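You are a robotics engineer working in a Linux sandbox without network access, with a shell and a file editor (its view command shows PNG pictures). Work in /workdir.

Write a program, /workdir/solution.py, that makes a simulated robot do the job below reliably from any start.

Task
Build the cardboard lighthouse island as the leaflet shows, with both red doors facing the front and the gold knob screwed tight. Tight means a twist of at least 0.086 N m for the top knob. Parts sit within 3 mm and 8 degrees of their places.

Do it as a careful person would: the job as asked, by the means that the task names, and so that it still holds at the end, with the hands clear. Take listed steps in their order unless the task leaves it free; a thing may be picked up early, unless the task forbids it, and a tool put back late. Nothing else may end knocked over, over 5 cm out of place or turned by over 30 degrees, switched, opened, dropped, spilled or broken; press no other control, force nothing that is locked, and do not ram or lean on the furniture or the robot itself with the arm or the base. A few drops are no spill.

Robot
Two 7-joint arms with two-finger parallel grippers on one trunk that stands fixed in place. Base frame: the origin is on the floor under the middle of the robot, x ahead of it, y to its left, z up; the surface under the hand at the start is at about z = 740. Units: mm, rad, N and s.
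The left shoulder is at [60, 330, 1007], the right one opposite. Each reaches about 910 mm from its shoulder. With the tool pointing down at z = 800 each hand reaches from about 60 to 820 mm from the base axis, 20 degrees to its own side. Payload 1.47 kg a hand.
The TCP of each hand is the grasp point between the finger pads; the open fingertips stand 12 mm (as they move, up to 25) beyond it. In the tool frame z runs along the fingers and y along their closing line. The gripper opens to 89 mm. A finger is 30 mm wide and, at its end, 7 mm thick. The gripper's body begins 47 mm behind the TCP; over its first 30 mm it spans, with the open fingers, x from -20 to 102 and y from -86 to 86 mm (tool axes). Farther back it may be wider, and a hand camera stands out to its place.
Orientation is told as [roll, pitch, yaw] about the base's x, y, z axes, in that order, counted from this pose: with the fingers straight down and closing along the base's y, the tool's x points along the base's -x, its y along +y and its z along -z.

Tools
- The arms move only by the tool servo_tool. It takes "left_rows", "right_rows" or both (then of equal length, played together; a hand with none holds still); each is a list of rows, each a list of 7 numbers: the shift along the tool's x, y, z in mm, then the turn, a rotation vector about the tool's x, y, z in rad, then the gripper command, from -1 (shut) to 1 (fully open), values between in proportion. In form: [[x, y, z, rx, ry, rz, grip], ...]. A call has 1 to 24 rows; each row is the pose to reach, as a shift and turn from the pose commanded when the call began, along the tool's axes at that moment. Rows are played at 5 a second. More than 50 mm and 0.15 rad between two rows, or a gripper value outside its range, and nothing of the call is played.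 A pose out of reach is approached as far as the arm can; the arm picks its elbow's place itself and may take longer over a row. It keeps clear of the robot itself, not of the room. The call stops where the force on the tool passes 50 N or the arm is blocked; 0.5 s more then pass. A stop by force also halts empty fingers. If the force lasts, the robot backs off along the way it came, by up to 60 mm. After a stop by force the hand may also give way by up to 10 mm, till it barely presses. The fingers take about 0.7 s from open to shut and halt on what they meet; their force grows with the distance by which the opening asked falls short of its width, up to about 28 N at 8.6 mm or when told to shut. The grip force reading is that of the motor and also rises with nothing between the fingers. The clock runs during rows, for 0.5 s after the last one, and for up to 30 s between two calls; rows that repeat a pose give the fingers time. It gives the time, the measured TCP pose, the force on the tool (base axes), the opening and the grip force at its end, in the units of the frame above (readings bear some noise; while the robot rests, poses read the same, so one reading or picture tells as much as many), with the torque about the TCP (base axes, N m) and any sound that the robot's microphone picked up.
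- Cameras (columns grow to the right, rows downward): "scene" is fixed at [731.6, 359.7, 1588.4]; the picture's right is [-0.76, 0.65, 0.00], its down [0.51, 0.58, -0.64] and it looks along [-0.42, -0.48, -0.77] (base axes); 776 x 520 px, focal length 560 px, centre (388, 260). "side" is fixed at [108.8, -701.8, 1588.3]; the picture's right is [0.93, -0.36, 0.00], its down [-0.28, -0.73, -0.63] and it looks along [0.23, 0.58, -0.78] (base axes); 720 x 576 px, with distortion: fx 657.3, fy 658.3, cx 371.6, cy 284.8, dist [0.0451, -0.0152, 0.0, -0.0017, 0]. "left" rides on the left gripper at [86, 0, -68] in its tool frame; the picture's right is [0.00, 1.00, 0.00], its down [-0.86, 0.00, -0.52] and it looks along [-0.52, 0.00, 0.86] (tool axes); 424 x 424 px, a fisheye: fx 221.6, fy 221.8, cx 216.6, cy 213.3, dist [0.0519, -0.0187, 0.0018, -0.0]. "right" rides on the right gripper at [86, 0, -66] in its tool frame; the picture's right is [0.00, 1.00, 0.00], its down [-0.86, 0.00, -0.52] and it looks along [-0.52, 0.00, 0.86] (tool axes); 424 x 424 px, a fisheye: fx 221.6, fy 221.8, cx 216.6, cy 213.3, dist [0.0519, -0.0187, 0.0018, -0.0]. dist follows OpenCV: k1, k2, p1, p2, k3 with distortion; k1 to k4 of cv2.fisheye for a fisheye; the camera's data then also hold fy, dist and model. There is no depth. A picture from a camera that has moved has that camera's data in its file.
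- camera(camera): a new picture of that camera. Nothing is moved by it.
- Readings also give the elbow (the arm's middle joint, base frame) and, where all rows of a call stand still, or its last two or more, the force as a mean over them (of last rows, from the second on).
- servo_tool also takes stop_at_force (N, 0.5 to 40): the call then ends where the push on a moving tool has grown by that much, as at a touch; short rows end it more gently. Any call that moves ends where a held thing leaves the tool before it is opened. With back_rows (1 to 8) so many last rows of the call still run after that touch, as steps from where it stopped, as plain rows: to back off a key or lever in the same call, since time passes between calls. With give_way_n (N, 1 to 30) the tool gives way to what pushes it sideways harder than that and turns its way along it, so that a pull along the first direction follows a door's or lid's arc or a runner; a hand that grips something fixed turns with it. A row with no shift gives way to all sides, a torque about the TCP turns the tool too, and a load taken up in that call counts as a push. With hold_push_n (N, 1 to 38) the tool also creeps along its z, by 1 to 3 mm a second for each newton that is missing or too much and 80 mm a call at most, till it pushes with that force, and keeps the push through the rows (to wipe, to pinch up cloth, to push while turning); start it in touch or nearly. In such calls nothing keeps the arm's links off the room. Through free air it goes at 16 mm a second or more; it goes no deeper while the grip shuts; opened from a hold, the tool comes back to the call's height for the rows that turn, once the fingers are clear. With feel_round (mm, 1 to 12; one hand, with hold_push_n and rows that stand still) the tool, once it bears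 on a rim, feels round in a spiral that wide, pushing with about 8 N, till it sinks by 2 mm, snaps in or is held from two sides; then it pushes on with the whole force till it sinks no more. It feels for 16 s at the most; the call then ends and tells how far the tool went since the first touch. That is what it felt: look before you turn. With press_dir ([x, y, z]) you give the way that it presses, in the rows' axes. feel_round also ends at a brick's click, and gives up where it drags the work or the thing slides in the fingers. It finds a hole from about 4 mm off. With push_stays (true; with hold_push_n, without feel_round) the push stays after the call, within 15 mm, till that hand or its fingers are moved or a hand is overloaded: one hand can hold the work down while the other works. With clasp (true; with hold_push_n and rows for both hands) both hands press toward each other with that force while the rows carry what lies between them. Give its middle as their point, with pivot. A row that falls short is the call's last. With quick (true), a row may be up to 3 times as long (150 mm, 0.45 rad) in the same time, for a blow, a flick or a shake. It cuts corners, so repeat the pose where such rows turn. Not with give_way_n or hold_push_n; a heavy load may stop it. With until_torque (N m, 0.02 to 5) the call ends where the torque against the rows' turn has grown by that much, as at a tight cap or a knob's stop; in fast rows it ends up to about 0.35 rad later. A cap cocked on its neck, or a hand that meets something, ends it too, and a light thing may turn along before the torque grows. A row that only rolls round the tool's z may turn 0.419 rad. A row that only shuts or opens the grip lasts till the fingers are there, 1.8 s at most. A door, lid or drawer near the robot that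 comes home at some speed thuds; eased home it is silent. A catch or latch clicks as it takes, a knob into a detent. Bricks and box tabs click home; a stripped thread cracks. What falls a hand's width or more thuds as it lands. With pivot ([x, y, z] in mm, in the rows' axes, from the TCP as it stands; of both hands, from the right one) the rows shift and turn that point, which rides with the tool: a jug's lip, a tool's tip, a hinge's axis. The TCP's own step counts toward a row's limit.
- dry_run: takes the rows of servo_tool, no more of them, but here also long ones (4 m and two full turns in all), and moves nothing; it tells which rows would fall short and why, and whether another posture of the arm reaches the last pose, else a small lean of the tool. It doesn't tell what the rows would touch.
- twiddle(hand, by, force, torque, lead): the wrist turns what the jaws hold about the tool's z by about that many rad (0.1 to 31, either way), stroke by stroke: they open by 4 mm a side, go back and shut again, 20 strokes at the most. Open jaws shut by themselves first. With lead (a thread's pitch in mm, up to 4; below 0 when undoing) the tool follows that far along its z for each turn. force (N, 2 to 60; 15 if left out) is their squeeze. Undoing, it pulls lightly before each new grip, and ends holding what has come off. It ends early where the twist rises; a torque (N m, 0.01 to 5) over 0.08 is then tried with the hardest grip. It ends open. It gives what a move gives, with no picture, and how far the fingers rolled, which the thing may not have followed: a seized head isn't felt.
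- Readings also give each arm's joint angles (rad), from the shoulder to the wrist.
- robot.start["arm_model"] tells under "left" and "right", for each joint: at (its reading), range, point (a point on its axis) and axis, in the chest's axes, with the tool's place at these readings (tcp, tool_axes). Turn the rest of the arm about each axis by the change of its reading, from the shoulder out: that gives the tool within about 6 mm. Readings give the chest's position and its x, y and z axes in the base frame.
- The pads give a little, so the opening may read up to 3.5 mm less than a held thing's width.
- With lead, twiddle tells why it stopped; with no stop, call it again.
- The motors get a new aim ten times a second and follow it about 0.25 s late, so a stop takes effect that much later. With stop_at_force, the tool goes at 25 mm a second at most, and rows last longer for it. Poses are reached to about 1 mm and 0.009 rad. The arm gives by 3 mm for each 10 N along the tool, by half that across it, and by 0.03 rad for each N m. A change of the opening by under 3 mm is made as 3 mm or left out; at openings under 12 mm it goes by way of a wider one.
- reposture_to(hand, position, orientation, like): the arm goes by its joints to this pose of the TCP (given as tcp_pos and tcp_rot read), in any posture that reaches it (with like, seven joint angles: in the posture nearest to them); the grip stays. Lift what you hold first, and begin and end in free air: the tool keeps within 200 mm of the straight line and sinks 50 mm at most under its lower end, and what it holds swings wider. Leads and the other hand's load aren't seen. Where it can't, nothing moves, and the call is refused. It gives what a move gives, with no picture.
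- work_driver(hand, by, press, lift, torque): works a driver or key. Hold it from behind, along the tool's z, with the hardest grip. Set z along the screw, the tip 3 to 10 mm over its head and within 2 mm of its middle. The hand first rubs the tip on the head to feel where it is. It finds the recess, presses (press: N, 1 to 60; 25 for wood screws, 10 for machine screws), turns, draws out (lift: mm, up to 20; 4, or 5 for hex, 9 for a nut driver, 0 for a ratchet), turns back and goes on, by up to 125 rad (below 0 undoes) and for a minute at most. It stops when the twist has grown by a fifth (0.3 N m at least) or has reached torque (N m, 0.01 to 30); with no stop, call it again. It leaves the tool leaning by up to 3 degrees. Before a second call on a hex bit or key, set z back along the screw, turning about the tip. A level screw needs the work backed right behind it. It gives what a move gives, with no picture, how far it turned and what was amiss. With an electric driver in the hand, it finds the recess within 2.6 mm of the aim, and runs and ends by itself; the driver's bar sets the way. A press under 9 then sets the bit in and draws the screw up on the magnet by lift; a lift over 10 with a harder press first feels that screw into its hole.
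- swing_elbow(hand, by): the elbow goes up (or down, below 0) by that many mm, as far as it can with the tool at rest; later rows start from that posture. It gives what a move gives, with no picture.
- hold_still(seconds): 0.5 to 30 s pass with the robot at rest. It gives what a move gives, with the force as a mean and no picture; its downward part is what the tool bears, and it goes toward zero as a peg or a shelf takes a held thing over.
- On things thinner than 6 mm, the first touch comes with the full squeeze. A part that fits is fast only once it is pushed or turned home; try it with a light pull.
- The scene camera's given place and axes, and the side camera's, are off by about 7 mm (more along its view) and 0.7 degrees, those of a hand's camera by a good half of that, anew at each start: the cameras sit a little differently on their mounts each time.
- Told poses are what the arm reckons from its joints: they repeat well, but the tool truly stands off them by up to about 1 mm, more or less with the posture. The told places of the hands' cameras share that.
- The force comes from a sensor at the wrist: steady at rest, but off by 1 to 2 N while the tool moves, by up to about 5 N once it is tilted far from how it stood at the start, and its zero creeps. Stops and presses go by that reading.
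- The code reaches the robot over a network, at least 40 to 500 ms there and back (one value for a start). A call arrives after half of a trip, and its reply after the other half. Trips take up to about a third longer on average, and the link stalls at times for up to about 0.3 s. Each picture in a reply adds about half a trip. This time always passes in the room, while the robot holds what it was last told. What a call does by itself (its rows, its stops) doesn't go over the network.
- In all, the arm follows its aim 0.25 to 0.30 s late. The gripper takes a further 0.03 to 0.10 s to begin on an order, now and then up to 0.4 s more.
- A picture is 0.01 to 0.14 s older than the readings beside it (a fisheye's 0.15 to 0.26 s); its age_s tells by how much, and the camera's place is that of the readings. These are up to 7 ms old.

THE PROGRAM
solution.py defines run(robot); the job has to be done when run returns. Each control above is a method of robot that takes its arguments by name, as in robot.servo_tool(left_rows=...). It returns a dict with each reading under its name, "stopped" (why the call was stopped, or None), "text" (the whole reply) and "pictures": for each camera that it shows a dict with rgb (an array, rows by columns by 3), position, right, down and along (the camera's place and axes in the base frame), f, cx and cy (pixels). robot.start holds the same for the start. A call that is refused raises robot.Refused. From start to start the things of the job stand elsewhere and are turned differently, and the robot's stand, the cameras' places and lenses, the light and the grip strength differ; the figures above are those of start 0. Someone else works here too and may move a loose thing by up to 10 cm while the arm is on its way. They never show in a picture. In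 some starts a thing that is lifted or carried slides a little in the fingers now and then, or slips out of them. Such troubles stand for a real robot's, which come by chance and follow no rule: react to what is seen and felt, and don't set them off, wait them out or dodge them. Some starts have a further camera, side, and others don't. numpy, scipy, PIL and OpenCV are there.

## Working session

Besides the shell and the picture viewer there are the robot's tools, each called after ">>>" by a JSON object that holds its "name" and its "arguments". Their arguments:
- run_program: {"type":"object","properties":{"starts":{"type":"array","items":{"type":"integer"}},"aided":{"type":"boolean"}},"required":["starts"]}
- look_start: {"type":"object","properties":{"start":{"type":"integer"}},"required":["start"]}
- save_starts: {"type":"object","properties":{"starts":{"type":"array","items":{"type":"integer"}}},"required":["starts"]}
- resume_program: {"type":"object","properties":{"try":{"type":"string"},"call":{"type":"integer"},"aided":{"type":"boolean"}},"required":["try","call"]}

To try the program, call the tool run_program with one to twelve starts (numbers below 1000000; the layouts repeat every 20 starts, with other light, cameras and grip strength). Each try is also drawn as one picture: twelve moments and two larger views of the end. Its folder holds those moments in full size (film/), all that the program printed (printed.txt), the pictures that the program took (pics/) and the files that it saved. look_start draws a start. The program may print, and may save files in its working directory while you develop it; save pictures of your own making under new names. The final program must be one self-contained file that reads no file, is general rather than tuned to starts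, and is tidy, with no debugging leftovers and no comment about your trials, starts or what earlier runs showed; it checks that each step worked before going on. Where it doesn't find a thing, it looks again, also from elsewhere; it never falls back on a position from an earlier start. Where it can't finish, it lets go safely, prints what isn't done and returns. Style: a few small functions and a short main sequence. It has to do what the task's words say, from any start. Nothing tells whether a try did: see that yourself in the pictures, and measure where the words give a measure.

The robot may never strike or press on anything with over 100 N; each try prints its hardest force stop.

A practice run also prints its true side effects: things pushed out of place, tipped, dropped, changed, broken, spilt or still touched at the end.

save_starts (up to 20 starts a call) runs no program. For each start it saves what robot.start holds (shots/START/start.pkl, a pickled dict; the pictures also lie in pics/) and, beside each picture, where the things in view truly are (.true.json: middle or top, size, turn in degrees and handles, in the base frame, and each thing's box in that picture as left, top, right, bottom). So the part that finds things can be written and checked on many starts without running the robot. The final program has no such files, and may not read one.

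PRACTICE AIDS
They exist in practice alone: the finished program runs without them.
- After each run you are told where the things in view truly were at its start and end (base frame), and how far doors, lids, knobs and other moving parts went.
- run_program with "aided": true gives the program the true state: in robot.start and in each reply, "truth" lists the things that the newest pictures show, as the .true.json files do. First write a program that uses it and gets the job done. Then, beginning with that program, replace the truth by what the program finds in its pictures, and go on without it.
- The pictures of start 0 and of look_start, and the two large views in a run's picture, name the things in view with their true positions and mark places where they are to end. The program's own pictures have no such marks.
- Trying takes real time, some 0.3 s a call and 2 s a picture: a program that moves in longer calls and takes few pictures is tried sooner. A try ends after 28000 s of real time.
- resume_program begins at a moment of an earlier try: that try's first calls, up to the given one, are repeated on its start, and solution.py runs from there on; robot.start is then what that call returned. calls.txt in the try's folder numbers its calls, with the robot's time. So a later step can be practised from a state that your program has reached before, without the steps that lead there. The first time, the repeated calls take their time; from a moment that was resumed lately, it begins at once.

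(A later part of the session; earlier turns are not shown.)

```bash
cd /workdir/dev; cat src/10_geo.py src/20_kit.py
```

```text
import collections
import functools
import itertools

import cv2
import numpy as np
from scipy import ndimage, optimize
from scipy.spatial import ConvexHull
from scipy.spatial.transform import Rotation

# ---------------------------------------------------------------- frames (4 x 4, mm)

DEG = np.pi / 180
norm = np.linalg.norm
inv = np.linalg.inv


def frame(shift=(0, 0, 0), turn=(0, 0, 0)):
    T = np.eye(4)
    T[:3, :3] = cv2.Rodrigues(np.array(turn, float))[0]
    T[:3, 3] = shift
    return T


def spin(angle):
    return frame(turn=(0, 0, angle))


def up(height):
    return frame((0, 0, height))


def apply(T, points):
    return np.asarray(points) @ T[:3, :3].T + T[:3, 3]


def turn_of(T):
    return Rotation.from_matrix(T[:3, :3]).as_rotvec()


def yaw_of(T):
    return np.arctan2(T[1, 0], T[0, 0])


def tilt_of(T):
    return np.arccos(np.clip(T[2, 2], -1, 1))


def wrap(angle):
    return (angle + np.pi) % (2 * np.pi) - np.pi


def unit(v):
    return v / np.maximum(norm(v, axis=-1, keepdims=True), 1e-9)


DOWN = frame(turn=(0, np.pi, 0))

# ---------------------------------------------------------------- shapes


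class Solid:
    """A convex body, kept as its faces' planes and its edges."""

    def __init__(self, corners):
        hull = ConvexHull(corners)
        self.corners, self.triangles = hull.points[hull.vertices], hull.points[hull.simplices]
        self.middle = (self.corners.min(0) + self.corners.max(0)) / 2
        self.radius = norm(self.corners - self.middle, axis=1).max()
        self.planes = hull.equations[np.unique(hull.equations.round(4), axis=0, return_index=True)[1]]
        face, k = np.nonzero(hull.neighbors > np.arange(len(hull.neighbors))[:, None])
        sides = hull.equations[np.stack([face, hull.neighbors[face, k]], 1)]
        ends = hull.points[np.stack([hull.simplices[face, (k + 1) % 3], hull.simplices[face, (k + 2) % 3]], 1)]
        cosine = (sides[:, 0, :3] * sides[:, 1, :3]).sum(1)
        real = cosine < 0.99999
        self.ends, self.sides, self.sharp = ends[real], sides[real], cosine[real] < 0.5

    def edges_seen(self, eye):
        facing = self.sides @ np.append(eye, 1) > 0
        return self.ends[(facing[:, 0] != facing[:, 1]) | (facing[:, 0] & self.sharp)]

    def hides(self, points, eye):
        """Which points have this body between them and the eye."""
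        rays = eye - points
        along = np.clip(((self.middle - points) * rays).sum(1) / (rays * rays).sum(1), 0, 1)
        near = norm(points + along[:, None] * rays - self.middle, axis=1) < self.radius
        depth = points[near] @ self.planes[:, :3].T + self.planes[:, 3] + 0.05
        rate = rays[near] @ self.planes[:, :3].T
        crossing = -depth / np.where(abs(rate) < 1e-9, 1e-9, rate)
        enter = np.where(rate < -1e-9, crossing, 0).max(1, initial=0)
        near[near] = enter < np.where(rate >= -1e-9, crossing, 1).min(1, initial=1)
        return near

    def depth(self, points):
        """How deep the points lie inside; below zero outside."""
        return -(points @ self.planes[:, :3].T + self.planes[:, 3]).max(1)

    def surface(self, spacing):
        count = int(2 * self.radius / spacing) + 1
        mix = np.array([(i, j, count - i - j) for i in range(count + 1) for j in range(count + 1 - i)]) / count
        points = (mix @ self.triangles).reshape(-1, 3)
        return np.vstack([self.corners, points[np.unique((points / spacing).round(), axis=0, return_index=True)[1]]])

    def top(self, pose, points, wider=0):
        """The height of the posed body's upper surface over the points' x and y; -inf beside it."""
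        planes = self.planes @ inv(pose)
        planes[:, 3] -= wider * norm(planes[:, :2], axis=1)
        rise = np.where(abs(planes[:, 2]) < 1e-6, 1e-6, planes[:, 2])
        heights = -(points[..., :2] @ planes[:, :2].T + planes[:, 3]) / rise
        top = heights[..., rise > 0].min(-1)
        return np.where(top >= heights[..., rise < 0].max(-1), top, -np.inf)


def ring(radius, z, at=(0, 0), count=36):
    angles = np.arange(count) * 2 * np.pi / count
    radius *= 2 / (1 + np.cos(np.pi / count))
    return np.c_[at[0] + radius * np.cos(angles), at[1] + radius * np.sin(angles), np.full(count, float(z))]


def turned(profile, at=(0, 0)):
    """A round body from (diameter, z) pairs."""
    count = 36 if max(d for d, _ in profile) > 12 else 16
    return Solid(np.vstack([ring(d / 2, z, at, count) for d, z in profile]))


def disc(diameter, bottom, top, at=(0, 0)):
    return turned([(diameter, bottom), (diameter, top)], at)


def prism(polygon, bottom, top):
    return Solid([(x, y, z) for x, y in polygon for z in (bottom, top)])


def box(xs, ys, zs):
    return prism([(x, y) for x in xs for y in ys], *zs)


class Shape:
    """Solids and the rims of the holes (x, y, z, diameter) in their tops."""

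    def __init__(self, solids, holes=()):
        self.solids, self.holes = solids, holes
        self.corners = np.vstack([s.corners for s in solids])
        self.middle = (self.corners.min(0) + self.corners.max(0)) / 2
        rims = [ring(d / 2, z, (x, y), 16) for x, y, z, d in holes]
        self.rims = [np.stack([r, np.roll(r, 1, 0)], 1) for r in rims]

    def points(self):
        return np.vstack([solid.surface(5) for solid in self.solids])

    def joined(self, other, pose):
        """This shape with another that stands upright in it."""
        holes = [(*apply(pose, hole[:3]), hole[3]) for hole in other.holes]
        return Shape(self.solids + [Solid(apply(pose, s.corners)) for s in other.solids], [*self.holes, *holes])

    def hides(self, points, eye):
        return np.any([s.hides(points, eye) for s in self.solids], 0)

    def outline(self, eye, spacing):
        """Evenly spaced points on the edges that the eye sees, and the edges' directions."""
        ends = np.vstack([s.edges_seen(eye) for s in self.solids] + self.rims)
        lengths = norm(ends[:, 1] - ends[:, 0], axis=1)
        total = np.cumsum(lengths)
        marks = np.arange(spacing / 2, total[-1], spacing)
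        i = np.searchsorted(total, marks)
        directions = (ends[i, 1] - ends[i, 0]) / lengths[i, None]
        points = ends[i, 1] - directions * (total[i] - marks)[:, None]
        seen = ~self.hides(points, eye)
        return points[seen], directions[seen]


# ---------------------------------------------------------------- the kit
# A part's frame lies in the middle of its underside, z up, a door facing -x.
# The board's frame lies on the mat under the middle of the sea, x away from the front.

ROUND = 24


class Part(Shape):
    """A loose part. It looks the same after each of so many turns about z; grips are (bottom, top, yaw, width)."""

    def __init__(self, colour, solids, holes, grips, turns=ROUND, door=None, stem=None):
        super().__init__(solids + ([disc(5.9, 0, stem)] if stem else []), holes)
        self.colour, self.grips, self.turns, self.door, self.stem = colour, grips, turns, door, stem
        self.coloured, self.middle = solids, np.mean([s.middle for s in solids[:2]], 0)
        self.height, self.body = self.corners[:, 2].max(), np.vstack([s.corners for s in solids])


def peg(diameter, bottom, top, at):
    tip = [(diameter * np.cos(a), top + diameter / 2 * (np.sin(a) - 1)) for a in (0, 0.6, 1.2)]
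    return turned([(diameter, bottom)] + tip, at)


def tiers(steps, bottom=0):
    """Discs on top of each other from (diameter, top) pairs."""
    bottoms = [bottom] + [top for _, top in steps]
    return [disc(diameter, z, top) for (diameter, top), z in zip(steps, bottoms)]


def bored(colour, steps, bore=10.6):
    return Part(colour, tiers(steps), [(0, 0, steps[-1][1], bore)], [(0, steps[0][1], 0, steps[0][0])])


SEA, ISLAND, ROD_TOP, STUD_TOP, PEG_TOP = 20, 32, 194.5, 207, 84
ROD, BUOY_PEG, MOORING, PLOT = (30, 62), (-66, 95), (-58, -78), (52, -36)
COTTAGE_PEGS, BOAT_PEGS = [(52, -21), (52, -51)], [(-58, -62), (-58, -94)]
TREE_HOLES = [(-26, 18), (-6, -36)]
SHORE = [(84, 70), (58, 108), (10, 112), (-22, 92), (-44, 50), (-50, 12), (-36, -30), (-12, -66), (28, -92),
         (66, -88), (84, -60)]
MAT_GUESS, TABLE = 749, -9

MAT = Shape([box((-205, 355), (-360, 360), (TABLE, 0))])
BASE = Shape([box((-89.6, 89.6), (-124.5, 124.5), (3.3, SEA)), prism(SHORE, SEA, ISLAND),
              turned([(10, ISLAND), (10, 192), (6.5, ROD_TOP)], ROD), peg(6, ROD_TOP, STUD_TOP, ROD),
              peg(5.8, SEA, 47.5, BUOY_PEG)]
             + [peg(6, ISLAND, PEG_TOP, at) for at in COTTAGE_PEGS] + [peg(4.6, SEA, 32, at) for at in BOAT_PEGS],
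             [(*at, ISLAND, 6.3) for at in TREE_HOLES])
HOLDER = Shape([box((90, 130), (-335, -175), (0, 22))])
LEAFLET = Shape([Solid([(x, y, z) for y in (-210, 210) for x, z in ((152, 0), (305, 265), (325, 0))])])

HULL = [(x * i, y * j) for x, y in ((0, 30), (9, 22), (13, 10)) for i in (1, -1) for j in (1, -1)]
FLAG = [(x, y, z) for x in (-0.5, 0.5) for y, z in ((-2, 22.7), (-31.5, 22.7), (-8, 66.8), (-2, 66.8))]
PARTS = {
    'tower foot': Part('pale', [disc(58, 0, 20)], [(0, 0, 20, 10.6)],
                       [(0, 20, yaw, 58) for yaw in range(0, 360, 15)], door=(29, 6, 12)),
    'large white drum': bored('pale', [(53, 16)]),
    'large red drum': bored('red', [(49, 16)]),
    'middle white drum': bored('pale', [(45, 16)]),
    'middle red drum': bored('red', [(41, 16)]),
    'small white drum': bored('pale', [(37, 16)]),
    'small red drum': bored('red', [(33, 16)]),
    'gallery disc': bored('black', [(52, 12)]),
    'lantern drum': bored('yellow', [(30, 20)]),
    'tower roof': bored('red', [(42, 8), (32, 12), (22, 16)]),
    'gold knob': Part('gold', [disc(15.8, 0, 11.5), turned([(21, 11.5), (24.5, 13.7), (24.5, 22.8), (21.6, 25.5),
                                                            (12, 27.4)])], [], [(13, 23, 0, 24.5)]),
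    'buoy': bored('yellow', [(24, 12), (16, 20)], 6.6),
    'boat': Part('orange', [prism(HULL, 0, 16)], [(0, y, 16, 5.8) for y in (-16, 0, 16)], [(0, 16, 90, 26)], 2),
    'cottage': Part('pale', [box((-17, 17), (-24, 24), (0, 24))], [(0, y, 24, 6.6) for y in (-15, 15)],
                    [(0, 24, 0, 48), (0, 24, 90, 34), (0, 24, 180, 48), (0, 24, 270, 34)], 2, door=(17, 5, 14)),
    'sail': Part('pale', [Solid(FLAG)], [], [(50, 72, 90, 6), (50, 72, 270, 6)], 1, stem=72),
    'cottage roof': Part('orange', [box((-x, x), (-27, 27), zs) for x, zs in ((21, (0, 8)), (15, (8, 12)), (9, (12, 16)))],
                         [(0, y, 16, 6.6) for y in (-15, 15)], [(0, 16, 0, 54), (0, 8, 90, 42)], 2),
    'fir tree': Part('green', tiers([(32, 32), (25, 40), (18, 48), (10, 56)], 20), [], [(20, 32, 0, 32)], stem=20),
    'chimney pot': bored('black', [(15, 16)], 6.6),
}


# A part meets its peg or hole at stroke above its place, and is surely on it at caught above its place.
Step = collections.namedtuple('Step', 'name place stroke caught')


def leaflet_steps():
    def step(name, at, z, entry, narrow=None):
        return Step(name, frame((*at, z)), entry - z, (narrow or entry - 5) - z)

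    steps, z = [], ISLAND
    for name in list(PARTS)[:10]:
        steps.append(step(name, ROD, z, STUD_TOP, ROD_TOP - 6))
        z += PARTS[name].height
    steps += [step('gold knob', ROD, z, STUD_TOP, STUD_TOP - 3), step('buoy', BUOY_PEG, SEA, 47.5),
              step('boat', MOORING, SEA, 32), step('cottage', PLOT, ISLAND, PEG_TOP),
              step('sail', MOORING, SEA, SEA + 16), step('cottage roof', PLOT, ISLAND + 24, PEG_TOP)]
    steps += [step('fir tree', at, SEA, ISLAND) for at in TREE_HOLES]
    return steps + [step('chimney pot', at, ISLAND + 40, PEG_TOP) for at in COTTAGE_PEGS]


# ---------------------------------------------------------------- the hand (tool frame)

OPEN = 88.9


def fingertip(opening):
    """How far the fingertips stand beyond the TCP."""
    return np.interp(opening, [0, 22, 45, 67, OPEN], [24.4, 25.2, 23.8, 19.6, 12])


@functools.lru_cache(None)
def fingers(opening):
    gap, tip = opening / 2, fingertip(opening)
    knuckle = 54 + 0.42 * opening, -34 - 0.3 * opening
    link = [(gap, tip - 42), (gap + 14, tip - 40), knuckle, (knuckle[0], knuckle[1] - 14), (30, -70), (gap / 2, -47)]
    return [solid for s in (1, -1) for solid in (
        box((-15, 15), (s * gap, s * (gap + 7.8)), (tip - 12, tip)),
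        box((-15, 15), (s * gap, s * (gap + 13.5)), (tip - 43, tip - 10)),
        Solid([(x, s * y, z) for x in (-14, 14) for y, z in link]))]


PALM = Solid([(x, y, z) for y in (-54, 54) for x, z in ((-24, -47), (32, -47), (38, -160), (-38, -160))])
BEHIND_PALM = [box((-57, -30), (-19, 19), (-123, -80)), disc(100, -290, -150),
               Solid([(x, y, z) for y in (-17, 17) for x, z in ((70, -76), (99, -64), (112, -88), (35, -132), (32, -112))])]
BODY_POINTS = np.vstack([solid.surface(9) for solid in [PALM] + BEHIND_PALM])


@functools.lru_cache(None)
def hand_points(*openings):
    """Points all over the hand with its fingers at each of the openings."""
    return np.vstack([BODY_POINTS] + [solid.surface(6) for opening in openings for solid in fingers(opening)])
```

```bash
cd /workdir/dev; cat src/30_view.py src/40_find.py
```

```text
# ---------------------------------------------------------------- pictures and edge fitting

HUES = {'tan': (0, 0.03), 'pale': (-0.18, -0.22), 'red': (0.75, -0.12), 'orange': (0.37, 0.49), 'yellow': (0, 0.7),
        'green': (-0.62, 0.24), 'blue': (-0.7, -0.55)}


def camera_frame(picture):
    u, _, v = np.linalg.svd(np.array([picture['right'], picture['down'], picture['along']], float).T)
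    T = frame(picture['position'])
    T[:3, :3] = u @ v
    return T


def sample(image, pixels):
    pixels = np.asarray(pixels, np.float32)
    rows = pixels.reshape(len(pixels), -1, 2)
    return cv2.remap(image, rows, None, cv2.INTER_LINEAR).reshape(pixels.shape[:-1] + image.shape[2:])


class View:
    """A hand camera's picture with the poses of the tool and the camera."""

    def __init__(self, picture, tool, mount, opening):
        self.lens = {key: picture[key] for key in ('f', 'fy', 'cx', 'cy', 'dist')}
        self.rgb = picture['rgb'].astype(np.float32)
        self.tool, self.camera = tool, tool @ mount
        self.screens = [(Shape(fingers(round(opening)) + [PALM]), tool)]
        red, green, blue = np.moveaxis(self.rgb, -1, 0)
        contrast = np.dstack([(red + green + blue) / 3, (red - green) * 1.2, (blue - (red + green) / 2) * 1.2])
        self.contrast = cv2.resize(contrast, None, fx=2, fy=2, interpolation=cv2.INTER_CUBIC)

    def colours(self):
        """A mask for each colour of the parts, judged against the tan of the mat and the table."""
        smooth = cv2.GaussianBlur(self.rgb, (0, 0), 0.7)
        red, green, blue = np.moveaxis(np.log(smooth + 4) + 0.45 * (smooth / 255) ** 6, -1, 0)
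        tone, tan = np.dstack([red - green, green - blue, (red + green + blue) / 3]), np.array([0.16, 0.16, 5])
        for spread in (0.13, 0.08):
            near = tone[(norm(tone[..., :2] - tan[:2], axis=-1) < spread) & (tone[..., 2] > 3.8)]
            tan = np.median(near, 0) if len(near) > 3000 else tan
        tone = tone - tan
        nearest = np.argmin([norm(tone[..., :2] - hue, axis=-1) for hue in HUES.values()], 0)
        masks = {name: nearest == i for i, name in enumerate(HUES)}
        masks['gold'] = norm(tone[..., :2] - (0.1, 0.47), axis=-1) < 0.23
        masks['black'] = masks['pale'] & (tone[..., 2] < -0.3)
        masks['pale'] &= tone[..., 2] > -0.55
        return {name: mask.astype(np.float32) for name, mask in masks.items()}

    def project(self, points):
        """Pixels of points given in the camera's frame."""
        lens, k = self.lens, self.lens['dist']
        off_axis = np.hypot(points[..., 0], points[..., 1]) + 1e-9
        angle = np.arctan2(off_axis, points[..., 2]).clip(0, 1.6)
        bent = angle * (1 + k[0] * angle ** 2 + k[1] * angle ** 4 + k[2] * angle ** 6 + k[3] * angle ** 8)
        return points[..., :2] * (bent / off_axis)[..., None] * (lens['f'], lens['fy']) + (lens['cx'], lens['cy'])

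    def pixels(self, points):
        return self.project(apply(inv(self.camera), points))

    def sees(self, points, screens=()):
        """Which points lie in the picture, hidden neither by the hand nor by (shape, pose) screens."""
        pixels, size = self.pixels(points), np.array(self.rgb.shape[1::-1])
        seen = (norm(pixels - size / 2, axis=1) < 0.53 * size[0]) & ((pixels > 4) & (pixels < size - 5)).all(1)
        for shape, pose in [*self.screens, *screens]:
            back = inv(pose)
            seen[seen] = ~shape.hides(apply(back, points[seen]), apply(back, self.camera[:3, 3]))
        return seen

    def colour_counts(self, part, pose):
        """The pixels of a part's colour and all pixels, in its silhouette and in a band round it."""
        corners = [self.pixels(apply(pose, solid.corners)) for solid in part.coloured]
        low = np.maximum(np.vstack(corners).min(0).astype(int) - 5, 0)
        high = np.maximum(np.vstack(corners).max(0).astype(int) + 6, 0)
        mask = self.colours[part.colour][low[1]:high[1], low[0]:high[0]]
        if min(mask.shape) < 8:
            return np.zeros(4)
        inside = np.zeros(mask.shape, np.uint8)
        for pixels in corners:
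            cv2.fillConvexPoly(inside, cv2.convexHull(np.int32((pixels - low) * 16)), 1, shift=4)
        band = cv2.dilate(inside, np.ones((7, 7))) - inside
        return np.array([(mask * inside).sum(), inside.sum(), (mask * band).sum(), band.sum()], float)

    def edges(self, pixels, normals, reach):
        """The offset (px) and strength of the likeliest edge along each normal."""
        steps = np.arange(-reach - 1, reach + 1.01, 0.25)
        line = pixels[:, None] + steps[:, None] * normals[:, None]
        along = (normals[:, ::-1] * (1, -1))[:, None]
        profile = sum(sample(self.contrast, (line + a * along) * 2 + 0.5) for a in (-0.8, 0, 0.8)) / 3
        slope, steps = norm(profile[:, 6:] - profile[:, :-6], axis=-1), steps[4:-4]
        peaks = (slope[:, 1:-1] >= slope[:, :-2]) & (slope[:, 1:-1] >= slope[:, 2:])
        merit = peaks * slope[:, 1:-1] * np.exp(-(steps / reach) ** 2)
        best, row = merit.argmax(1), np.arange(len(pixels))
        a, b, c = (slope[row, best + i] for i in range(3))
        fine = np.clip(0.5 * (a - c) / np.minimum(a - 2 * b + c, -1e-6), -1, 1)
        return steps[best] + 0.25 * fine, b * peaks[row, best]


def match_outline(view, shape, to_camera, screens, reach):
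    """A shape's visible outline points, the picture's edges next to them, the normals and weights."""
    eye = inv(to_camera)[:3, 3]
    distance = norm(eye - shape.corners.mean(0))
    points, directions = shape.outline(eye, max(distance / 130, np.ptp(shape.corners, axis=0).max() / 90))
    seen = view.sees(apply(view.camera @ to_camera, points), screens)
    points, directions = points[seen], directions[seen]
    if not len(points):
        return points, np.zeros((0, 2)), np.zeros((0, 2)), np.zeros(0), np.zeros(0)
    pixels = view.project(apply(to_camera, points))
    tangents = view.project(apply(to_camera, points + 0.2 * directions)) - pixels
    normals = unit(tangents)[:, ::-1] * (1, -1)
    offsets, strengths = view.edges(pixels, normals, reach)
    return points, pixels + offsets[:, None] * normals, normals, np.clip((strengths - 3) / 18, 0, 1), offsets


def fit(sights, placing, sigma, reaches):
    """Fits parameters with prior 0 +- sigma to the edges in (view, shape, screens) sights.

    placing(parameters) gives each shape's pose in its camera's frame. Returns the parameters and, for each
    outline point, how well it lies on an edge (0 to 1)."""
    sigma = np.asarray(sigma, float)
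    x = np.zeros(len(sigma))

    def misses(at):
        return np.concatenate([((view.project(apply(T, m[0])) - m[1]) * m[2]).sum(1)
                               for (view, _, _), T, m in zip(sights, placing(at * sigma), matches)])

    for reach in reaches:
        matches = [match_outline(view, shape, T, screens, reach)
                   for (view, shape, screens), T in zip(sights, placing(x * sigma))]
        trust, miss = np.concatenate([m[3] for m in matches]), misses(x)
        if len(miss) < 10:
            return x * sigma, np.zeros(1)
        slopes = np.stack([misses(x + step) - miss for step in 1e-3 * np.eye(len(x))], 1) / 1e-3
        step = np.zeros(len(x))
        for _ in range(6):
            weights = trust / (1 + ((miss + slopes @ step) / (0.25 * reach)) ** 2) / (0.4 * reach) ** 2
            step = -np.linalg.solve(slopes.T @ (slopes * weights[:, None]) + np.eye(len(x)),
                                    slopes.T @ (weights * miss) + x)
        x += step
    return x * sigma, np.sqrt(trust) * np.exp(-((miss + slopes @ step) / 0.7) ** 2)


def fit_pose(views, shape, pose, sigma, reaches, screens=(), pivot=None):
    """Refines a pose by shifts along and turns about the axes of a pivot frame, by default at the shape's middle."""
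    pivot = frame(apply(pose, shape.middle)) if pivot is None else pivot
    before, after = [inv(view.camera) @ pivot for view in views], inv(pivot) @ pose

    def placing(x):
        moved = frame(x[:3], x[3:]) @ after
        return [T @ moved for T in before]

    x, support = fit([(view, shape, screens) for view in views], placing, sigma, reaches)
    return pivot @ frame(x[:3], x[3:]) @ after, support


def grid(xs, ys, z, step):
    x, y = np.meshgrid(np.arange(*xs, step), np.arange(*ys, step), indexing='ij')
    return np.dstack([x, y, np.full(x.shape, float(z))])


def spot_base(view):
    """The board's rough pose from the blue sea and the green island in it, or None."""
    step = 3
    plane = grid((50, 950), (-600, 600), MAT_GUESS + SEA, step)
    red, green, blue = np.moveaxis(sample(view.rgb, view.pixels(plane)) + 8, -1, 0)
    sea, land = (blue > 1.5 * red) & (blue > 1.1 * green), (green > 1.3 * red) & (green > 1.1 * blue)
    both = cv2.morphologyEx((sea | land).astype(np.uint8), cv2.MORPH_CLOSE, np.ones((3, 3)))
    count, labels = cv2.connectedComponents(cv2.morphologyEx(both, cv2.MORPH_OPEN, np.ones((5, 5))))
    worth = [min((sea & (labels == i)).sum(), (land & (labels == i)).sum()) for i in range(1, count)]
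    if max(worth, default=0) * step ** 2 < 8000:
        return None
    patch = labels == 1 + np.argmax(worth)
    middle, size, angle = cv2.minAreaRect(plane[patch & sea][:, :2].astype(np.float32))
    if abs(max(size) - 249) > 30 or abs(min(size) - 179) > 25:
        return None
    yaw = angle * DEG + (np.pi / 2 if size[0] > size[1] else 0)
    if (plane[patch & land][:, :2].mean(0) - middle) @ (np.cos(yaw), np.sin(yaw)) < 0:
        yaw += np.pi
    return frame((*middle, MAT_GUESS), (0, 0, wrap(yaw)))


def rough_mount(views, mount):
    """The camera's place on the hand and the board's pose from turned and tilted views of the base, or None."""
    spotted = [(view, spot_base(view)) for view in views]
    found = [(view, fit_pose([view], BASE, pose, [10, 10, 10, 0.006, 0.006, 0.03], (8, 6, 4, 3, 2))[0])
             for view, pose in spotted if pose is not None]
    if len(found) < 3:
        return None
    terms = np.vstack([np.c_[np.eye(3), -view.tool[:3, :3]] for view, _ in found])
    rough = np.linalg.lstsq(terms, np.concatenate([pose[:3, 3] for _, pose in found]), rcond=None)[0]
    return frame(rough[3:]) @ mount, frame(rough[:3], (0, 0, yaw_of(found[0][1])))


def fit_mount(views, mount, board, board_doubt):
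    """Refines the camera's place on the hand and the board's pose; also tells how well they fit."""
    def placing(x):
        return [inv(view.tool @ mount @ frame(x[:3], x[3:6])) @ board @ frame(x[6:9], x[9:]) for view in views]

    sigma = [3, 3, 3, 0.01, 0.01, 0.01, *(board_doubt * np.array([1, 1, 1, 0, 0, 0.007]))]
    x, support = fit([(view, BASE, ()) for view in views], placing, sigma, (5, 4, 3, 2, 1.5, 1.5))
    for view in views:
        view.camera = view.tool @ mount @ frame(x[:3], x[3:6])
    return mount @ frame(x[:3], x[3:6]), board @ frame(x[6:9], x[9:]), support.mean()


# ---------------------------------------------------------------- finding parts

GOOD_MATCH = 0.3


class Thing:
    """A part at a pose, with how well the pictures match it (0 to 1) and how much of them it explains."""

    def __init__(self, name, pose, match=1.0, evidence=0.0):
        self.name, self.part, self.pose, self.match, self.evidence = name, PARTS[name], pose, match, evidence

    @property
    def middle(self):
        return apply(self.pose, self.part.middle)

    def covers(self, point, margin=8):
        """Whether a point lies within the thing's outline as seen from above."""
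        return any(solid.top(self.pose, point, margin) > -np.inf for solid in self.part.coloured)


def best_views(views, points, screens, count=4):
    """The nearest views that show most of the points."""
    distances = [norm(view.camera[:3, 3] - points.mean(0)) for view in views]
    clear = [i for i in np.argsort(distances) if views[i].sees(points, screens).mean() > 0.7]
    return [views[i] for i in clear[:count] if distances[i] < 1.6 * distances[clear[0]]]


def colour_match(views, part, pose):
    """The share of a part's silhouettes that has its colour, less that of the bands round them."""
    hits, area, spill, band = sum(view.colour_counts(part, pose) for view in views)
    return hits / max(area, 1) - spill / max(band, 1)


def fit_silhouette(thing, views, sigma):
    """Moves a thing till its silhouette covers its colour best."""
    def moved(x):
        return frame(thing.middle + x[:3] * sigma[:3], x[3:] * sigma[3:]) @ frame(-thing.middle) @ thing.pose

    best = optimize.minimize(lambda x: 0.004 * x @ x - colour_match(views, thing.part, moved(x)), np.zeros(6),
                             method='Nelder-Mead', options={'initial_simplex': np.eye(7, 6) - 0.15, 'maxfev': 160})
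    return Thing(thing.name, moved(best.x))


def refit(thing, views, screens, sigma, reaches, axes=np.eye(4)):
    pivot = frame(thing.middle, turn_of(axes))
    pose, support = fit_pose(views, thing.part, thing.pose, sigma, reaches, screens, pivot)
    colour = np.sqrt(max(colour_match(views, thing.part, pose), 0))
    return Thing(thing.name, pose, colour * support.mean(), colour * (support - 0.33).sum())


def spots(views, screens, plane, colours, quorum):
    """Colour and middle of each patch on a level grid that a quorum of the views agree on."""
    points, step = plane.reshape(-1, 3), norm(plane[0, 0] - plane[0, 1])
    weights = np.array([view.sees(points, screens) / norm(points - view.camera[:3, 3], axis=1) ** 4 for view in views])
    weights = (weights / (weights.sum(0) + 1e-13)).reshape(len(views), *plane.shape[:2])
    pixels = [view.pixels(plane) for view in views]
    for colour in colours:
        share = sum(w * sample(view.colours[colour], at) for view, w, at in zip(views, weights, pixels))
        depth = ndimage.gaussian_filter(ndimage.distance_transform_edt(ndimage.binary_fill_holes(share > quorum)), 1)
        peaks = (depth == ndimage.maximum_filter(depth, 30 // step)) & (depth * step > 3) & (depth * step < 36)
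        for peak in map(tuple, np.argwhere(peaks)):
            core = (norm(plane - plane[peak], axis=-1) < 25) & (depth > 0.7 * depth[peak])
            if peaks[peak]:
                peaks[core] = False
                yield colour, plane[core].mean(0)


def resting(name, floor, spot, turn):
    """A part that is turned so and rests at a spot; floor gives the heights under points."""
    part, pose = PARTS[name], turn.copy()
    pose[:2, 3] = (spot - apply(turn, part.middle))[:2]
    corners = apply(pose, np.vstack([part.corners, (part.corners + np.roll(part.corners, 9, 0)) / 2]))
    return Thing(name, up(np.max(floor(corners) - corners[:, 2])) @ pose)


def guesses(name, floor, spot):
    """The ways in which a part may stand or lie at a spot, each with the doubt in its height and tilt."""
    part, around = PARTS[name], ring(28, 0, count=16)
    uphill = unit((floor(spot + around) - floor(spot)) @ around)
    on_edge = floor(spot + 28 * uphill) > floor(spot - 6 * uphill) + 1
    for yaw in np.arange(0, 360 / part.turns, 30) * DEG:
        level = resting(name, floor, spot, spin(yaw))
        level.pose[2, 3] = floor(spot) + (4 if part.stem else 0)
        yield level, (4, 0.03) if part.stem else (0.5, 0.005)
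        for lean in (14 * DEG, 26 * DEG) if on_edge else ():
            yield resting(name, floor, spot, frame(turn=lean * np.cross(uphill, (0, 0, 1))) @ spin(yaw)), (1.5, 0.08)
    for tilt in {'fir tree': (65, 114), 'sail': (90, -90)}.get(name, (90,)):
        for yaw in np.arange(12) * np.pi / 6:
            yield resting(name, floor, spot, spin(yaw) @ frame(turn=(0, tilt * DEG, 0))), (3, 0.1)


def identify(views, screens, floor, spot, names):
    """For each of the names that may be at a spot, its best fit."""
    views = best_views(views, ring(15, spot[2], spot, 8), screens)
    for name in names if views else ():
        scored = [(colour_match(views, thing.part, thing.pose), thing, doubt)
                  for thing, doubt in guesses(name, floor, spot)]
        scored.sort(key=lambda guess: -guess[0])
        standing = [guess for guess in scored if tilt_of(guess[1].pose) < 0.6]
        lying = [guess for guess in scored[:3] if guess not in standing and guess[0] > standing[0][0] - 0.05]
        fits = []
        for colour, thing, (height, tilt) in standing[:3] + lying:
            sigma = np.array([5, 5, height, tilt, tilt, 0.3])
            if colour > 0.15 and thing.part.stem:
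                fits.append(refit(fit_silhouette(thing, views, sigma), views, screens, sigma / 4, (3, 2, 1.5)))
            elif colour > 0.25:
                fits.append(refit(thing, views, screens, sigma, (5, 4, 3, 2, 1.5)))
        if fits:
            yield max(fits, key=lambda thing: thing.evidence)


def door_turn(thing, views, screens):
    """The turn about a thing's z that brings its -x side to the red door, or None if no view shows the door."""
    depth, half_width, height = thing.part.door
    round_wall = thing.part.turns == ROUND
    turns = np.arange(0, 360, 2 if round_wall else 180) * DEG
    patch = grid((-half_width, half_width + 1), (3, height - 1), -depth, 2).reshape(-1, 3)[:, (2, 0, 1)]
    points = np.array([apply(thing.pose @ spin(turn), patch) for turn in turns])
    outward = unit(points.mean(1) - apply(thing.pose, (0, 0, patch[:, 2].mean())))
    red, weight = np.zeros(len(turns)), np.zeros(len(turns))
    for view in views:
        rays = view.camera[:3, 3] - points.mean(1)
        facing = (unit(rays) * outward).sum(1) * view.sees(points.mean(1), screens)
        if facing.max() > 0.25 and colour_match([view], thing.part, thing.pose) > 0.3:
            share = (facing > 0.25) * facing / norm(rays, axis=1) ** 4
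            tint = np.log(sample(view.rgb, view.pixels(points)) + 4).mean(1) @ (1, -1, 0)
            red, weight = red + share * tint, weight + share
    red = np.where(weight > 0, red / (weight + 1e-20), 0)
    if red.max() < 0.35:
        return None
    near = (abs(wrap(turns - turns[red.argmax()])) < 0.5) * (red - 0.6 * red.max()).clip(0)
    return np.angle(near @ np.exp(1j * turns))
```

```bash
cd /workdir/dev; cat src/50_hand.py src/60_plan.py
```

```text
# ---------------------------------------------------------------- moving a hand

ARM_LENGTH, WRIST_BACK, WRIST_OFFSET, GAP = 632, 247, 76, 10
WRIST = np.vstack([ring(r, -np.sqrt(50 ** 2 - r ** 2), count=18) for r in (10, 30, 45)])


class Trouble(Exception):
    """A step that went wrong and may be tried again."""


class BaseMoved(Trouble):
    """The base has to be found anew."""


def tool_at(position, yaw):
    return frame(position, (0, 0, yaw)) @ DOWN


def split_lean(tool):
    """A tool's orientation as a yaw and a lean (rotation vector) from straight down."""
    axis = np.cross((0, 0, -1), tool[:3, 2])
    lean = unit(axis) * np.arctan2(norm(axis), -tool[2, 2])
    return yaw_of(frame(turn=-lean) @ tool @ DOWN), lean


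class Hand:
    def __init__(self, robot, name):
        self.robot, self.name, self.side = robot, name, 1 if name == 'left' else -1
        self.shoulder = np.array([60, 330 * self.side, 1007])
        self.reply, self.bias, self.asked = robot.start, np.zeros(3), OPEN
        self.load, self.width, self.taken_at = None, 0, None
        self.rest = self.upright_at((280, 430 * self.side, 1090), np.pi)
        self.told_mount = self.mount = inv(self.pose) @ camera_frame(robot.start['pictures'][name])

    @property
    def opening(self):
        return self.reply[self.name + '_grip_width']

    @property
    def pose(self):
        T = frame(self.reply[self.name + '_tcp_pos'] + self.bias)
        T[:3, :3] = Rotation.from_euler('xyz', self.reply[self.name + '_tcp_rot']).as_matrix()
        return T @ DOWN

    def bearing(self, position):
        return np.arctan2(position[1] - self.shoulder[1], position[0] - self.shoulder[0])

    def wound(self, tool):
        """How far the last joint is wound from its one end (0) toward the other (two pi)."""
        return self.side * (split_lean(tool)[0] - self.bearing(tool[:3, 3])) % (2 * np.pi)

    def yaw_for(self, position, wound):
        return self.bearing(position) + self.side * wound

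    def upright_at(self, position, wound):
        return tool_at(position, self.yaw_for(position, wound))

    def overreach(self, tool):
        """By how much the arm would have to be longer to take this pose easily."""
        x, y, z = apply(inv(tool), self.shoulder)
        return np.hypot(np.hypot(x, y) - WRIST_OFFSET, z + WRIST_BACK) - ARM_LENGTH

    def wrist_points(self, tool):
        """Points on the underside of the wrist and the forearm's end."""
        wrist = apply(tool, (*WRIST_OFFSET * unit(apply(inv(tool), self.shoulder)[:2]), -WRIST_BACK))
        return np.vstack([wrist + along * unit(self.shoulder - wrist) + WRIST for along in (0, 60)])

    def within_reach(self, tool):
        """The pose, shifted toward the shoulder as far as needed."""
        while self.overreach(tool) > 0:
            tool = frame(5 * unit((self.shoulder - tool[:3, 3]) * (1, 1, 0))) @ tool
        return tool

    def path(self, start, end, step):
        """Poses along a straight line; the yaw takes the way round that the last joint allows."""
        (yaw0, lean0), (yaw1, lean1) = split_lean(start), split_lean(end)
        turn = self.yaw_for(end[:3, 3], self.wound(end)) - self.yaw_for(start[:3, 3], self.wound(start))
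        shift = end[:3, 3] - start[:3, 3]
        if norm(shift) < 150 and abs(wrap(turn)) < 0.1:
            turn = wrap(turn)
        count = int(max(norm(shift) / step, (abs(turn) + norm(lean1 - lean0)) / 0.14)) + 1
        return [frame(start[:3, 3] + f * shift, lean0 + f * (lean1 - lean0)) @ spin(yaw0 + f * turn) @ DOWN
                for f in np.arange(1, count + 1) / count]

    def is_at(self, tool):
        miss = inv(tool) @ self.pose
        return norm(miss[:3, 3]) < 4 and norm(turn_of(miss)) < 0.04

    def play(self, poses, **options):
        """Goes through the poses; tells whether it got to the last."""
        start, grip = self.pose, float(np.clip(2 * self.asked / OPEN - 1, -1, 1))
        for i in range(0, len(poses), 22):
            steps = [inv(start) @ pose for pose in poses[i:i + 22]]
            rows = [[*map(float, T[:3, 3]), *map(float, turn_of(T)), grip] for T in steps]
            self.reply = self.robot.servo_tool(**{self.name + '_rows': rows}, **options)
            start = start @ steps[-1]
            if self.reply['stopped'] or i + 22 < len(poses) and not self.is_at(start):
                return False
        return self.is_at(start)

    def go(self, *waypoints, step=45, **options):
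        poses = [self.pose]
        for waypoint in waypoints:
            poses += self.path(poses[-1], waypoint, step)
        return self.play(poses[1:] + poses[-1:], **options)

    def move(self, *waypoints, step=45):
        if self.go(*waypoints, step=step):
            return
        nearly = not self.reply['stopped'] and norm((self.pose - waypoints[-1])[:3, 3]) < 12
        if not (nearly and self.go(waypoints[-1])):
            raise Trouble(f"the {self.name} hand didn't arrive ({self.reply['stopped'] or 'out of reach'})")

    def rise(self, height):
        self.move(self.within_reach(up(height) @ self.pose), step=20)

    def press_down(self, force):
        self.play([self.pose] * 6, hold_push_n=force, press_dir=(-self.pose[2, :3]).tolist())

    def reposture(self, tool):
        """Goes to a pose by the joints, into the usual elbow-up posture."""
        usual = [0.3 - self.side * self.bearing(tool[:3, 3]), -0.4, -0.25, 1.7, -0.1, 1.2, self.wound(tool) - np.pi]
        angles = Rotation.from_matrix((tool @ DOWN)[:3, :3]).as_euler('xyz')
        try:
            self.reply = self.robot.reposture_to(hand=self.name, position=tool[:3, 3].tolist(),
                                                 orientation=angles.tolist(), like=list(map(float, usual)))
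        except self.robot.Refused as refusal:
            raise Trouble(str(refusal))

    def picture(self):
        return self.robot.camera(camera=self.name)['pictures'][self.name]

    def look(self):
        picture = self.picture()
        tool = camera_frame(picture) @ inv(self.told_mount)
        self.bias = self.bias + tool[:3, 3] - self.pose[:3, 3]
        return View(picture, tool, self.mount, self.opening)

    def calibrate(self, tools):
        """Looks from each pose, first four times at the base; returns the board's pose and the views."""
        pictures, mounts = [], []
        for tool in tools:
            self.move(tool)
            pictures.append(self.picture())
            mounts.append(inv(self.pose) @ camera_frame(pictures[-1]))
        told = mounts[0] @ frame(turn=np.mean([turn_of(inv(mounts[0]) @ T) for T in mounts], 0))
        told[:3, 3] = np.mean([T[:3, 3] for T in mounts], 0)
        views = [View(picture, camera_frame(picture) @ inv(told), told, OPEN) for picture in pictures]
        rough = rough_mount(views[:4], told)
        mount, board, support = fit_mount(views, *rough, 3) if rough else (None, None, 0)
        if support < 0.5:
            raise Trouble(f"the {self.name} camera doesn't see the base well")
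        self.told_mount, self.mount = told, mount
        print(self.name, 'board', board[:3, 3], turn_of(board) * 1000, 'mount', self.mount[:3, 3], support)  #LOG
        return board, views

    def viewpoints(self, board, round_number=0):
        """Four poses that look at the base and four that look over this hand's side of the table."""
        middle, tools = apply(board, (-25, 20 * self.side, 0)), []
        for wound, pitch in np.array([(45, 22), (135, -14), (225, 22), (315, -14)]) * DEG:
            tool = self.upright_at(middle, wound) @ frame(turn=(0, -pitch, 0))
            back = 265 / -tool[2, 2]
            tools.append(tool @ frame((back * 0.15 - 65, 0, -back)))
        for x, y, wound in (-110, 190, 270), (-40, 330, 200), (90, 300, 120), (40, 280, 40):
            place = apply(board, (x, (y + 60 * (round_number % 2)) * self.side, 265))
            tools.append(self.upright_at(place, (30 + (wound - 30 + 75 * round_number) % 300) * DEG))
        return [self.within_reach(tool) for tool in tools]

    def set_fingers(self, opening):
        self.asked = float(np.clip(opening, 0, OPEN))
        self.play([self.pose] * 2)

    def close_on(self, width):
        """Squeezes a thing of that width gently, as card needs; tells whether it is between the fingers."""
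        self.set_fingers(width - 4.5)
        print('      grip', width, round(self.opening, 1), self.reply[self.name + '_gripper_force'], self.reply[self.name + '_ft_force'])  #LOG
        self.width = width
        return self.holds and self.opening < width + 2

    @property
    def holds(self):
        return self.opening > self.asked + 1.7

    def check_load(self):
        if not self.holds:
            name, self.load = self.load.name, None
            raise Trouble(f'the {name} slipped out')

    def let_go(self):
        self.set_fingers(self.width + GAP)
        self.load = None


# ---------------------------------------------------------------- room for the hand, and grasps

MARGINS, TIGHTNESS = (2, 4, 8, 14), np.array([3, 1.2, 0.3, 0])


class Room:
    """The heights of all that stands on the table, widened by each of the margins."""

    def __init__(self, board, bodies):
        cells = grid((-100, 1100), (-750, 750), 0, 2)
        heights = np.full(cells.shape[:2], board[2, 3] + TABLE, np.float32)
        for shape, pose in bodies:
            for solid in shape.solids:
                i, j = self.cells(apply(pose, solid.corners))
                window = np.s_[max(i.min() - 2, 0):i.max() + 3, max(j.min() - 2, 0):j.max() + 3]
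                heights[window] = np.maximum(heights[window], solid.top(pose, cells[window], 1))
        discs = [cv2.getStructuringElement(cv2.MORPH_ELLIPSE, (margin + 1, margin + 1)) for margin in MARGINS]
        self.heights = np.dstack([cv2.dilate(heights, kernel) for kernel in discs])

    @staticmethod
    def cells(points):
        return np.clip((points[:, :2] + (101, 751)) // 2, 0, (599, 749)).astype(int).T

    def rise(self, hand, tool, points):
        """For each margin, how far the tool has to rise for these points of it to be clear."""
        spare = np.where(points[:, 2] < -45, 8, 2)
        points = np.vstack([apply(tool, points) - spare[:, None] * (0, 0, 1), hand.wrist_points(tool)])
        return (self.heights[tuple(self.cells(points))] - points[:, 2:]).max(0)


@functools.lru_cache(None)
def grasps(name, by_stem):
    """(cost, the tool's pose in the part's frame, width) of each way to hold a part."""
    part, found = PARTS[name], []
    grips = [(0, 13, yaw, 6) for yaw in (0, 180)[:1 + (part.turns == 1)]] if by_stem else part.grips
    for bottom, top, yaw, width in grips:
        tip, band = fingertip(width), np.outer(np.linspace(bottom, top, 40), (0, 0, 1))
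        for pitch, aside, deep in itertools.product(range(-120, 121, 15), (0, -9, 9), np.arange(-2, 8, 1.5)):
            grasp = (frame(band.mean(0), (0, 0, yaw * DEG)) @ DOWN @ frame(turn=(0, pitch * DEG, 0))
                     @ frame((aside, 0, deep - tip)))
            x, _, z = apply(inv(grasp), band).T
            held = np.mean((abs(x) < 14) & (z < tip)) * (top - bottom)
            awkward = 1.5 * (grasp[2, 0] < 0) + 3 * abs(grasp[2, 2] - 0.45) if by_stem else 0
            if held > 3.5:
                found.append((0.2 * max(12 - held, 0) - 0.01 * held + 0.04 * abs(aside) + awkward, grasp, width))
    return found


def lean_cost(tools):
    lean = np.arccos(np.clip(-tools[..., 2, 2], -1, 1))
    return np.where(lean < 63 * DEG, 0.7 * (lean / (30 * DEG)) ** 2, np.inf)


def best_pose(hand, room, tools, width, may_rise, headroom):
    """(cost, tool) of the best among the tool's poses. It may stop short by may_rise and needs headroom above."""
    best, points = (np.inf, None), hand_points(round(width), round(width + GAP))
    for cost, tool in zip(lean_cost(tools), tools):
        if cost < best[0] and abs(hand.wound(tool) - np.pi) < 152 * DEG and hand.overreach(up(headroom) @ tool) < 0:
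            rise = room.rise(hand, tool, points).clip(0)
            cost += np.where(rise <= may_rise, TIGHTNESS + 0.025 * rise, np.inf).min()
            cost += 0.03 * abs(hand.wound(tool) - np.pi)
            if cost < best[0]:
                best = cost, tool
    return best


def alike(name, pose):
    """The poses in which a part looks the same as in this one."""
    count = 1 if PARTS[name].door else PARTS[name].turns
    return np.array([pose @ spin(2 * np.pi * i / count) for i in range(count)])


def seat_limits(step):
    """How far above its place a part may be left to slide down its peg, and the headroom needed."""
    return max(step.caught - 12, 0), step.stroke + 35


class Plan:
    """A hand's best grasp to take a part from a source pose and to set it at a step's seat; one may be left out."""

    def __init__(self, hand, room, step, source=None, seat=None, by_stem=False):
        ends = [(alike(step.name, pose), *limits) for pose, limits in ((source, (0, 60)), (seat, seat_limits(step)))
                if pose is not None]
        options = [(cost, cost + sum(lean_cost(end[0] @ grasp).min() for end in ends), grasp, width)
                   for cost, grasp, width in grasps(step.name, by_stem)]
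        self.hand, self.by_stem, self.cost, self.take = hand, by_stem, 12, None
        for cost, bound, grasp, width in sorted(options, key=lambda option: option[1]):
            if bound >= self.cost:
                break
            tools = []
            for poses, may_rise, headroom in ends:
                if cost < self.cost:
                    more, tool = best_pose(hand, room, poses @ grasp, width, may_rise, headroom)
                    cost, tools = cost + more, tools + [tool]
            points = apply(grasp, hand_points(round(width + 3)))
            if cost < self.cost and all(solid.depth(points).max() < 0 for solid in PARTS[step.name].solids):
                self.cost, self.grasp, self.width, self.take = cost, grasp, width, tools[0]

    def __bool__(self):
        return self.take is not None


def hands_apart(giver_pose, giver_width, taker_pose, taker_width):
    """Whether the taker's way in and the giver's way out are clear of each other."""
    solids = fingers(round(giver_width + GAP)) + [PALM] + BEHIND_PALM
    points = hand_points(round(taker_width + GAP))
    margins = np.where(points[:, 2] < -45, 12, 2.5)
    between = [inv(giver_pose @ up(-out)) @ taker_pose @ up(-back) for out, back in ((0, 0), (0, 25), (20, 0))]
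    return all((solid.depth(apply(T, points)) < -margins).all() for T in between for solid in solids)


def plan_meeting(giver, taker, plan, place):
    """The giver's pose that offers its load at a place, and the taker's grasp on it there."""
    options = []
    for lean, yaw in itertools.product((30, 45, 60, 72), range(0, 360, 30)):
        offer = frame(turn=(-giver.side * lean * DEG, 0, 0)) @ tool_at((0, 0, 0), yaw * DEG)
        offer[:3, 3] = place - apply(offer, giver.load.middle)
        for pose in alike(giver.load.name, offer @ giver.load.pose):
            take = pose @ plan.grasp
            twists = np.array([giver.wound(offer), taker.wound(take)]) - np.pi
            if take[1, 2] * taker.side < -0.3 and take[2, 2] < -0.4 and max(abs(twists)) < 100 * DEG:
                options.append(((lean * DEG) ** 2 + norm(split_lean(take)[1]) ** 2 + 0.3 * twists @ twists, offer, take))
    for _, offer, take in sorted(options, key=lambda option: option[0]):
        if hands_apart(offer, giver.width, take, plan.width):
            return offer, inv(offer @ giver.load.pose) @ take
    raise Trouble(f'the {giver.load.name} cannot be passed to the other hand')
```

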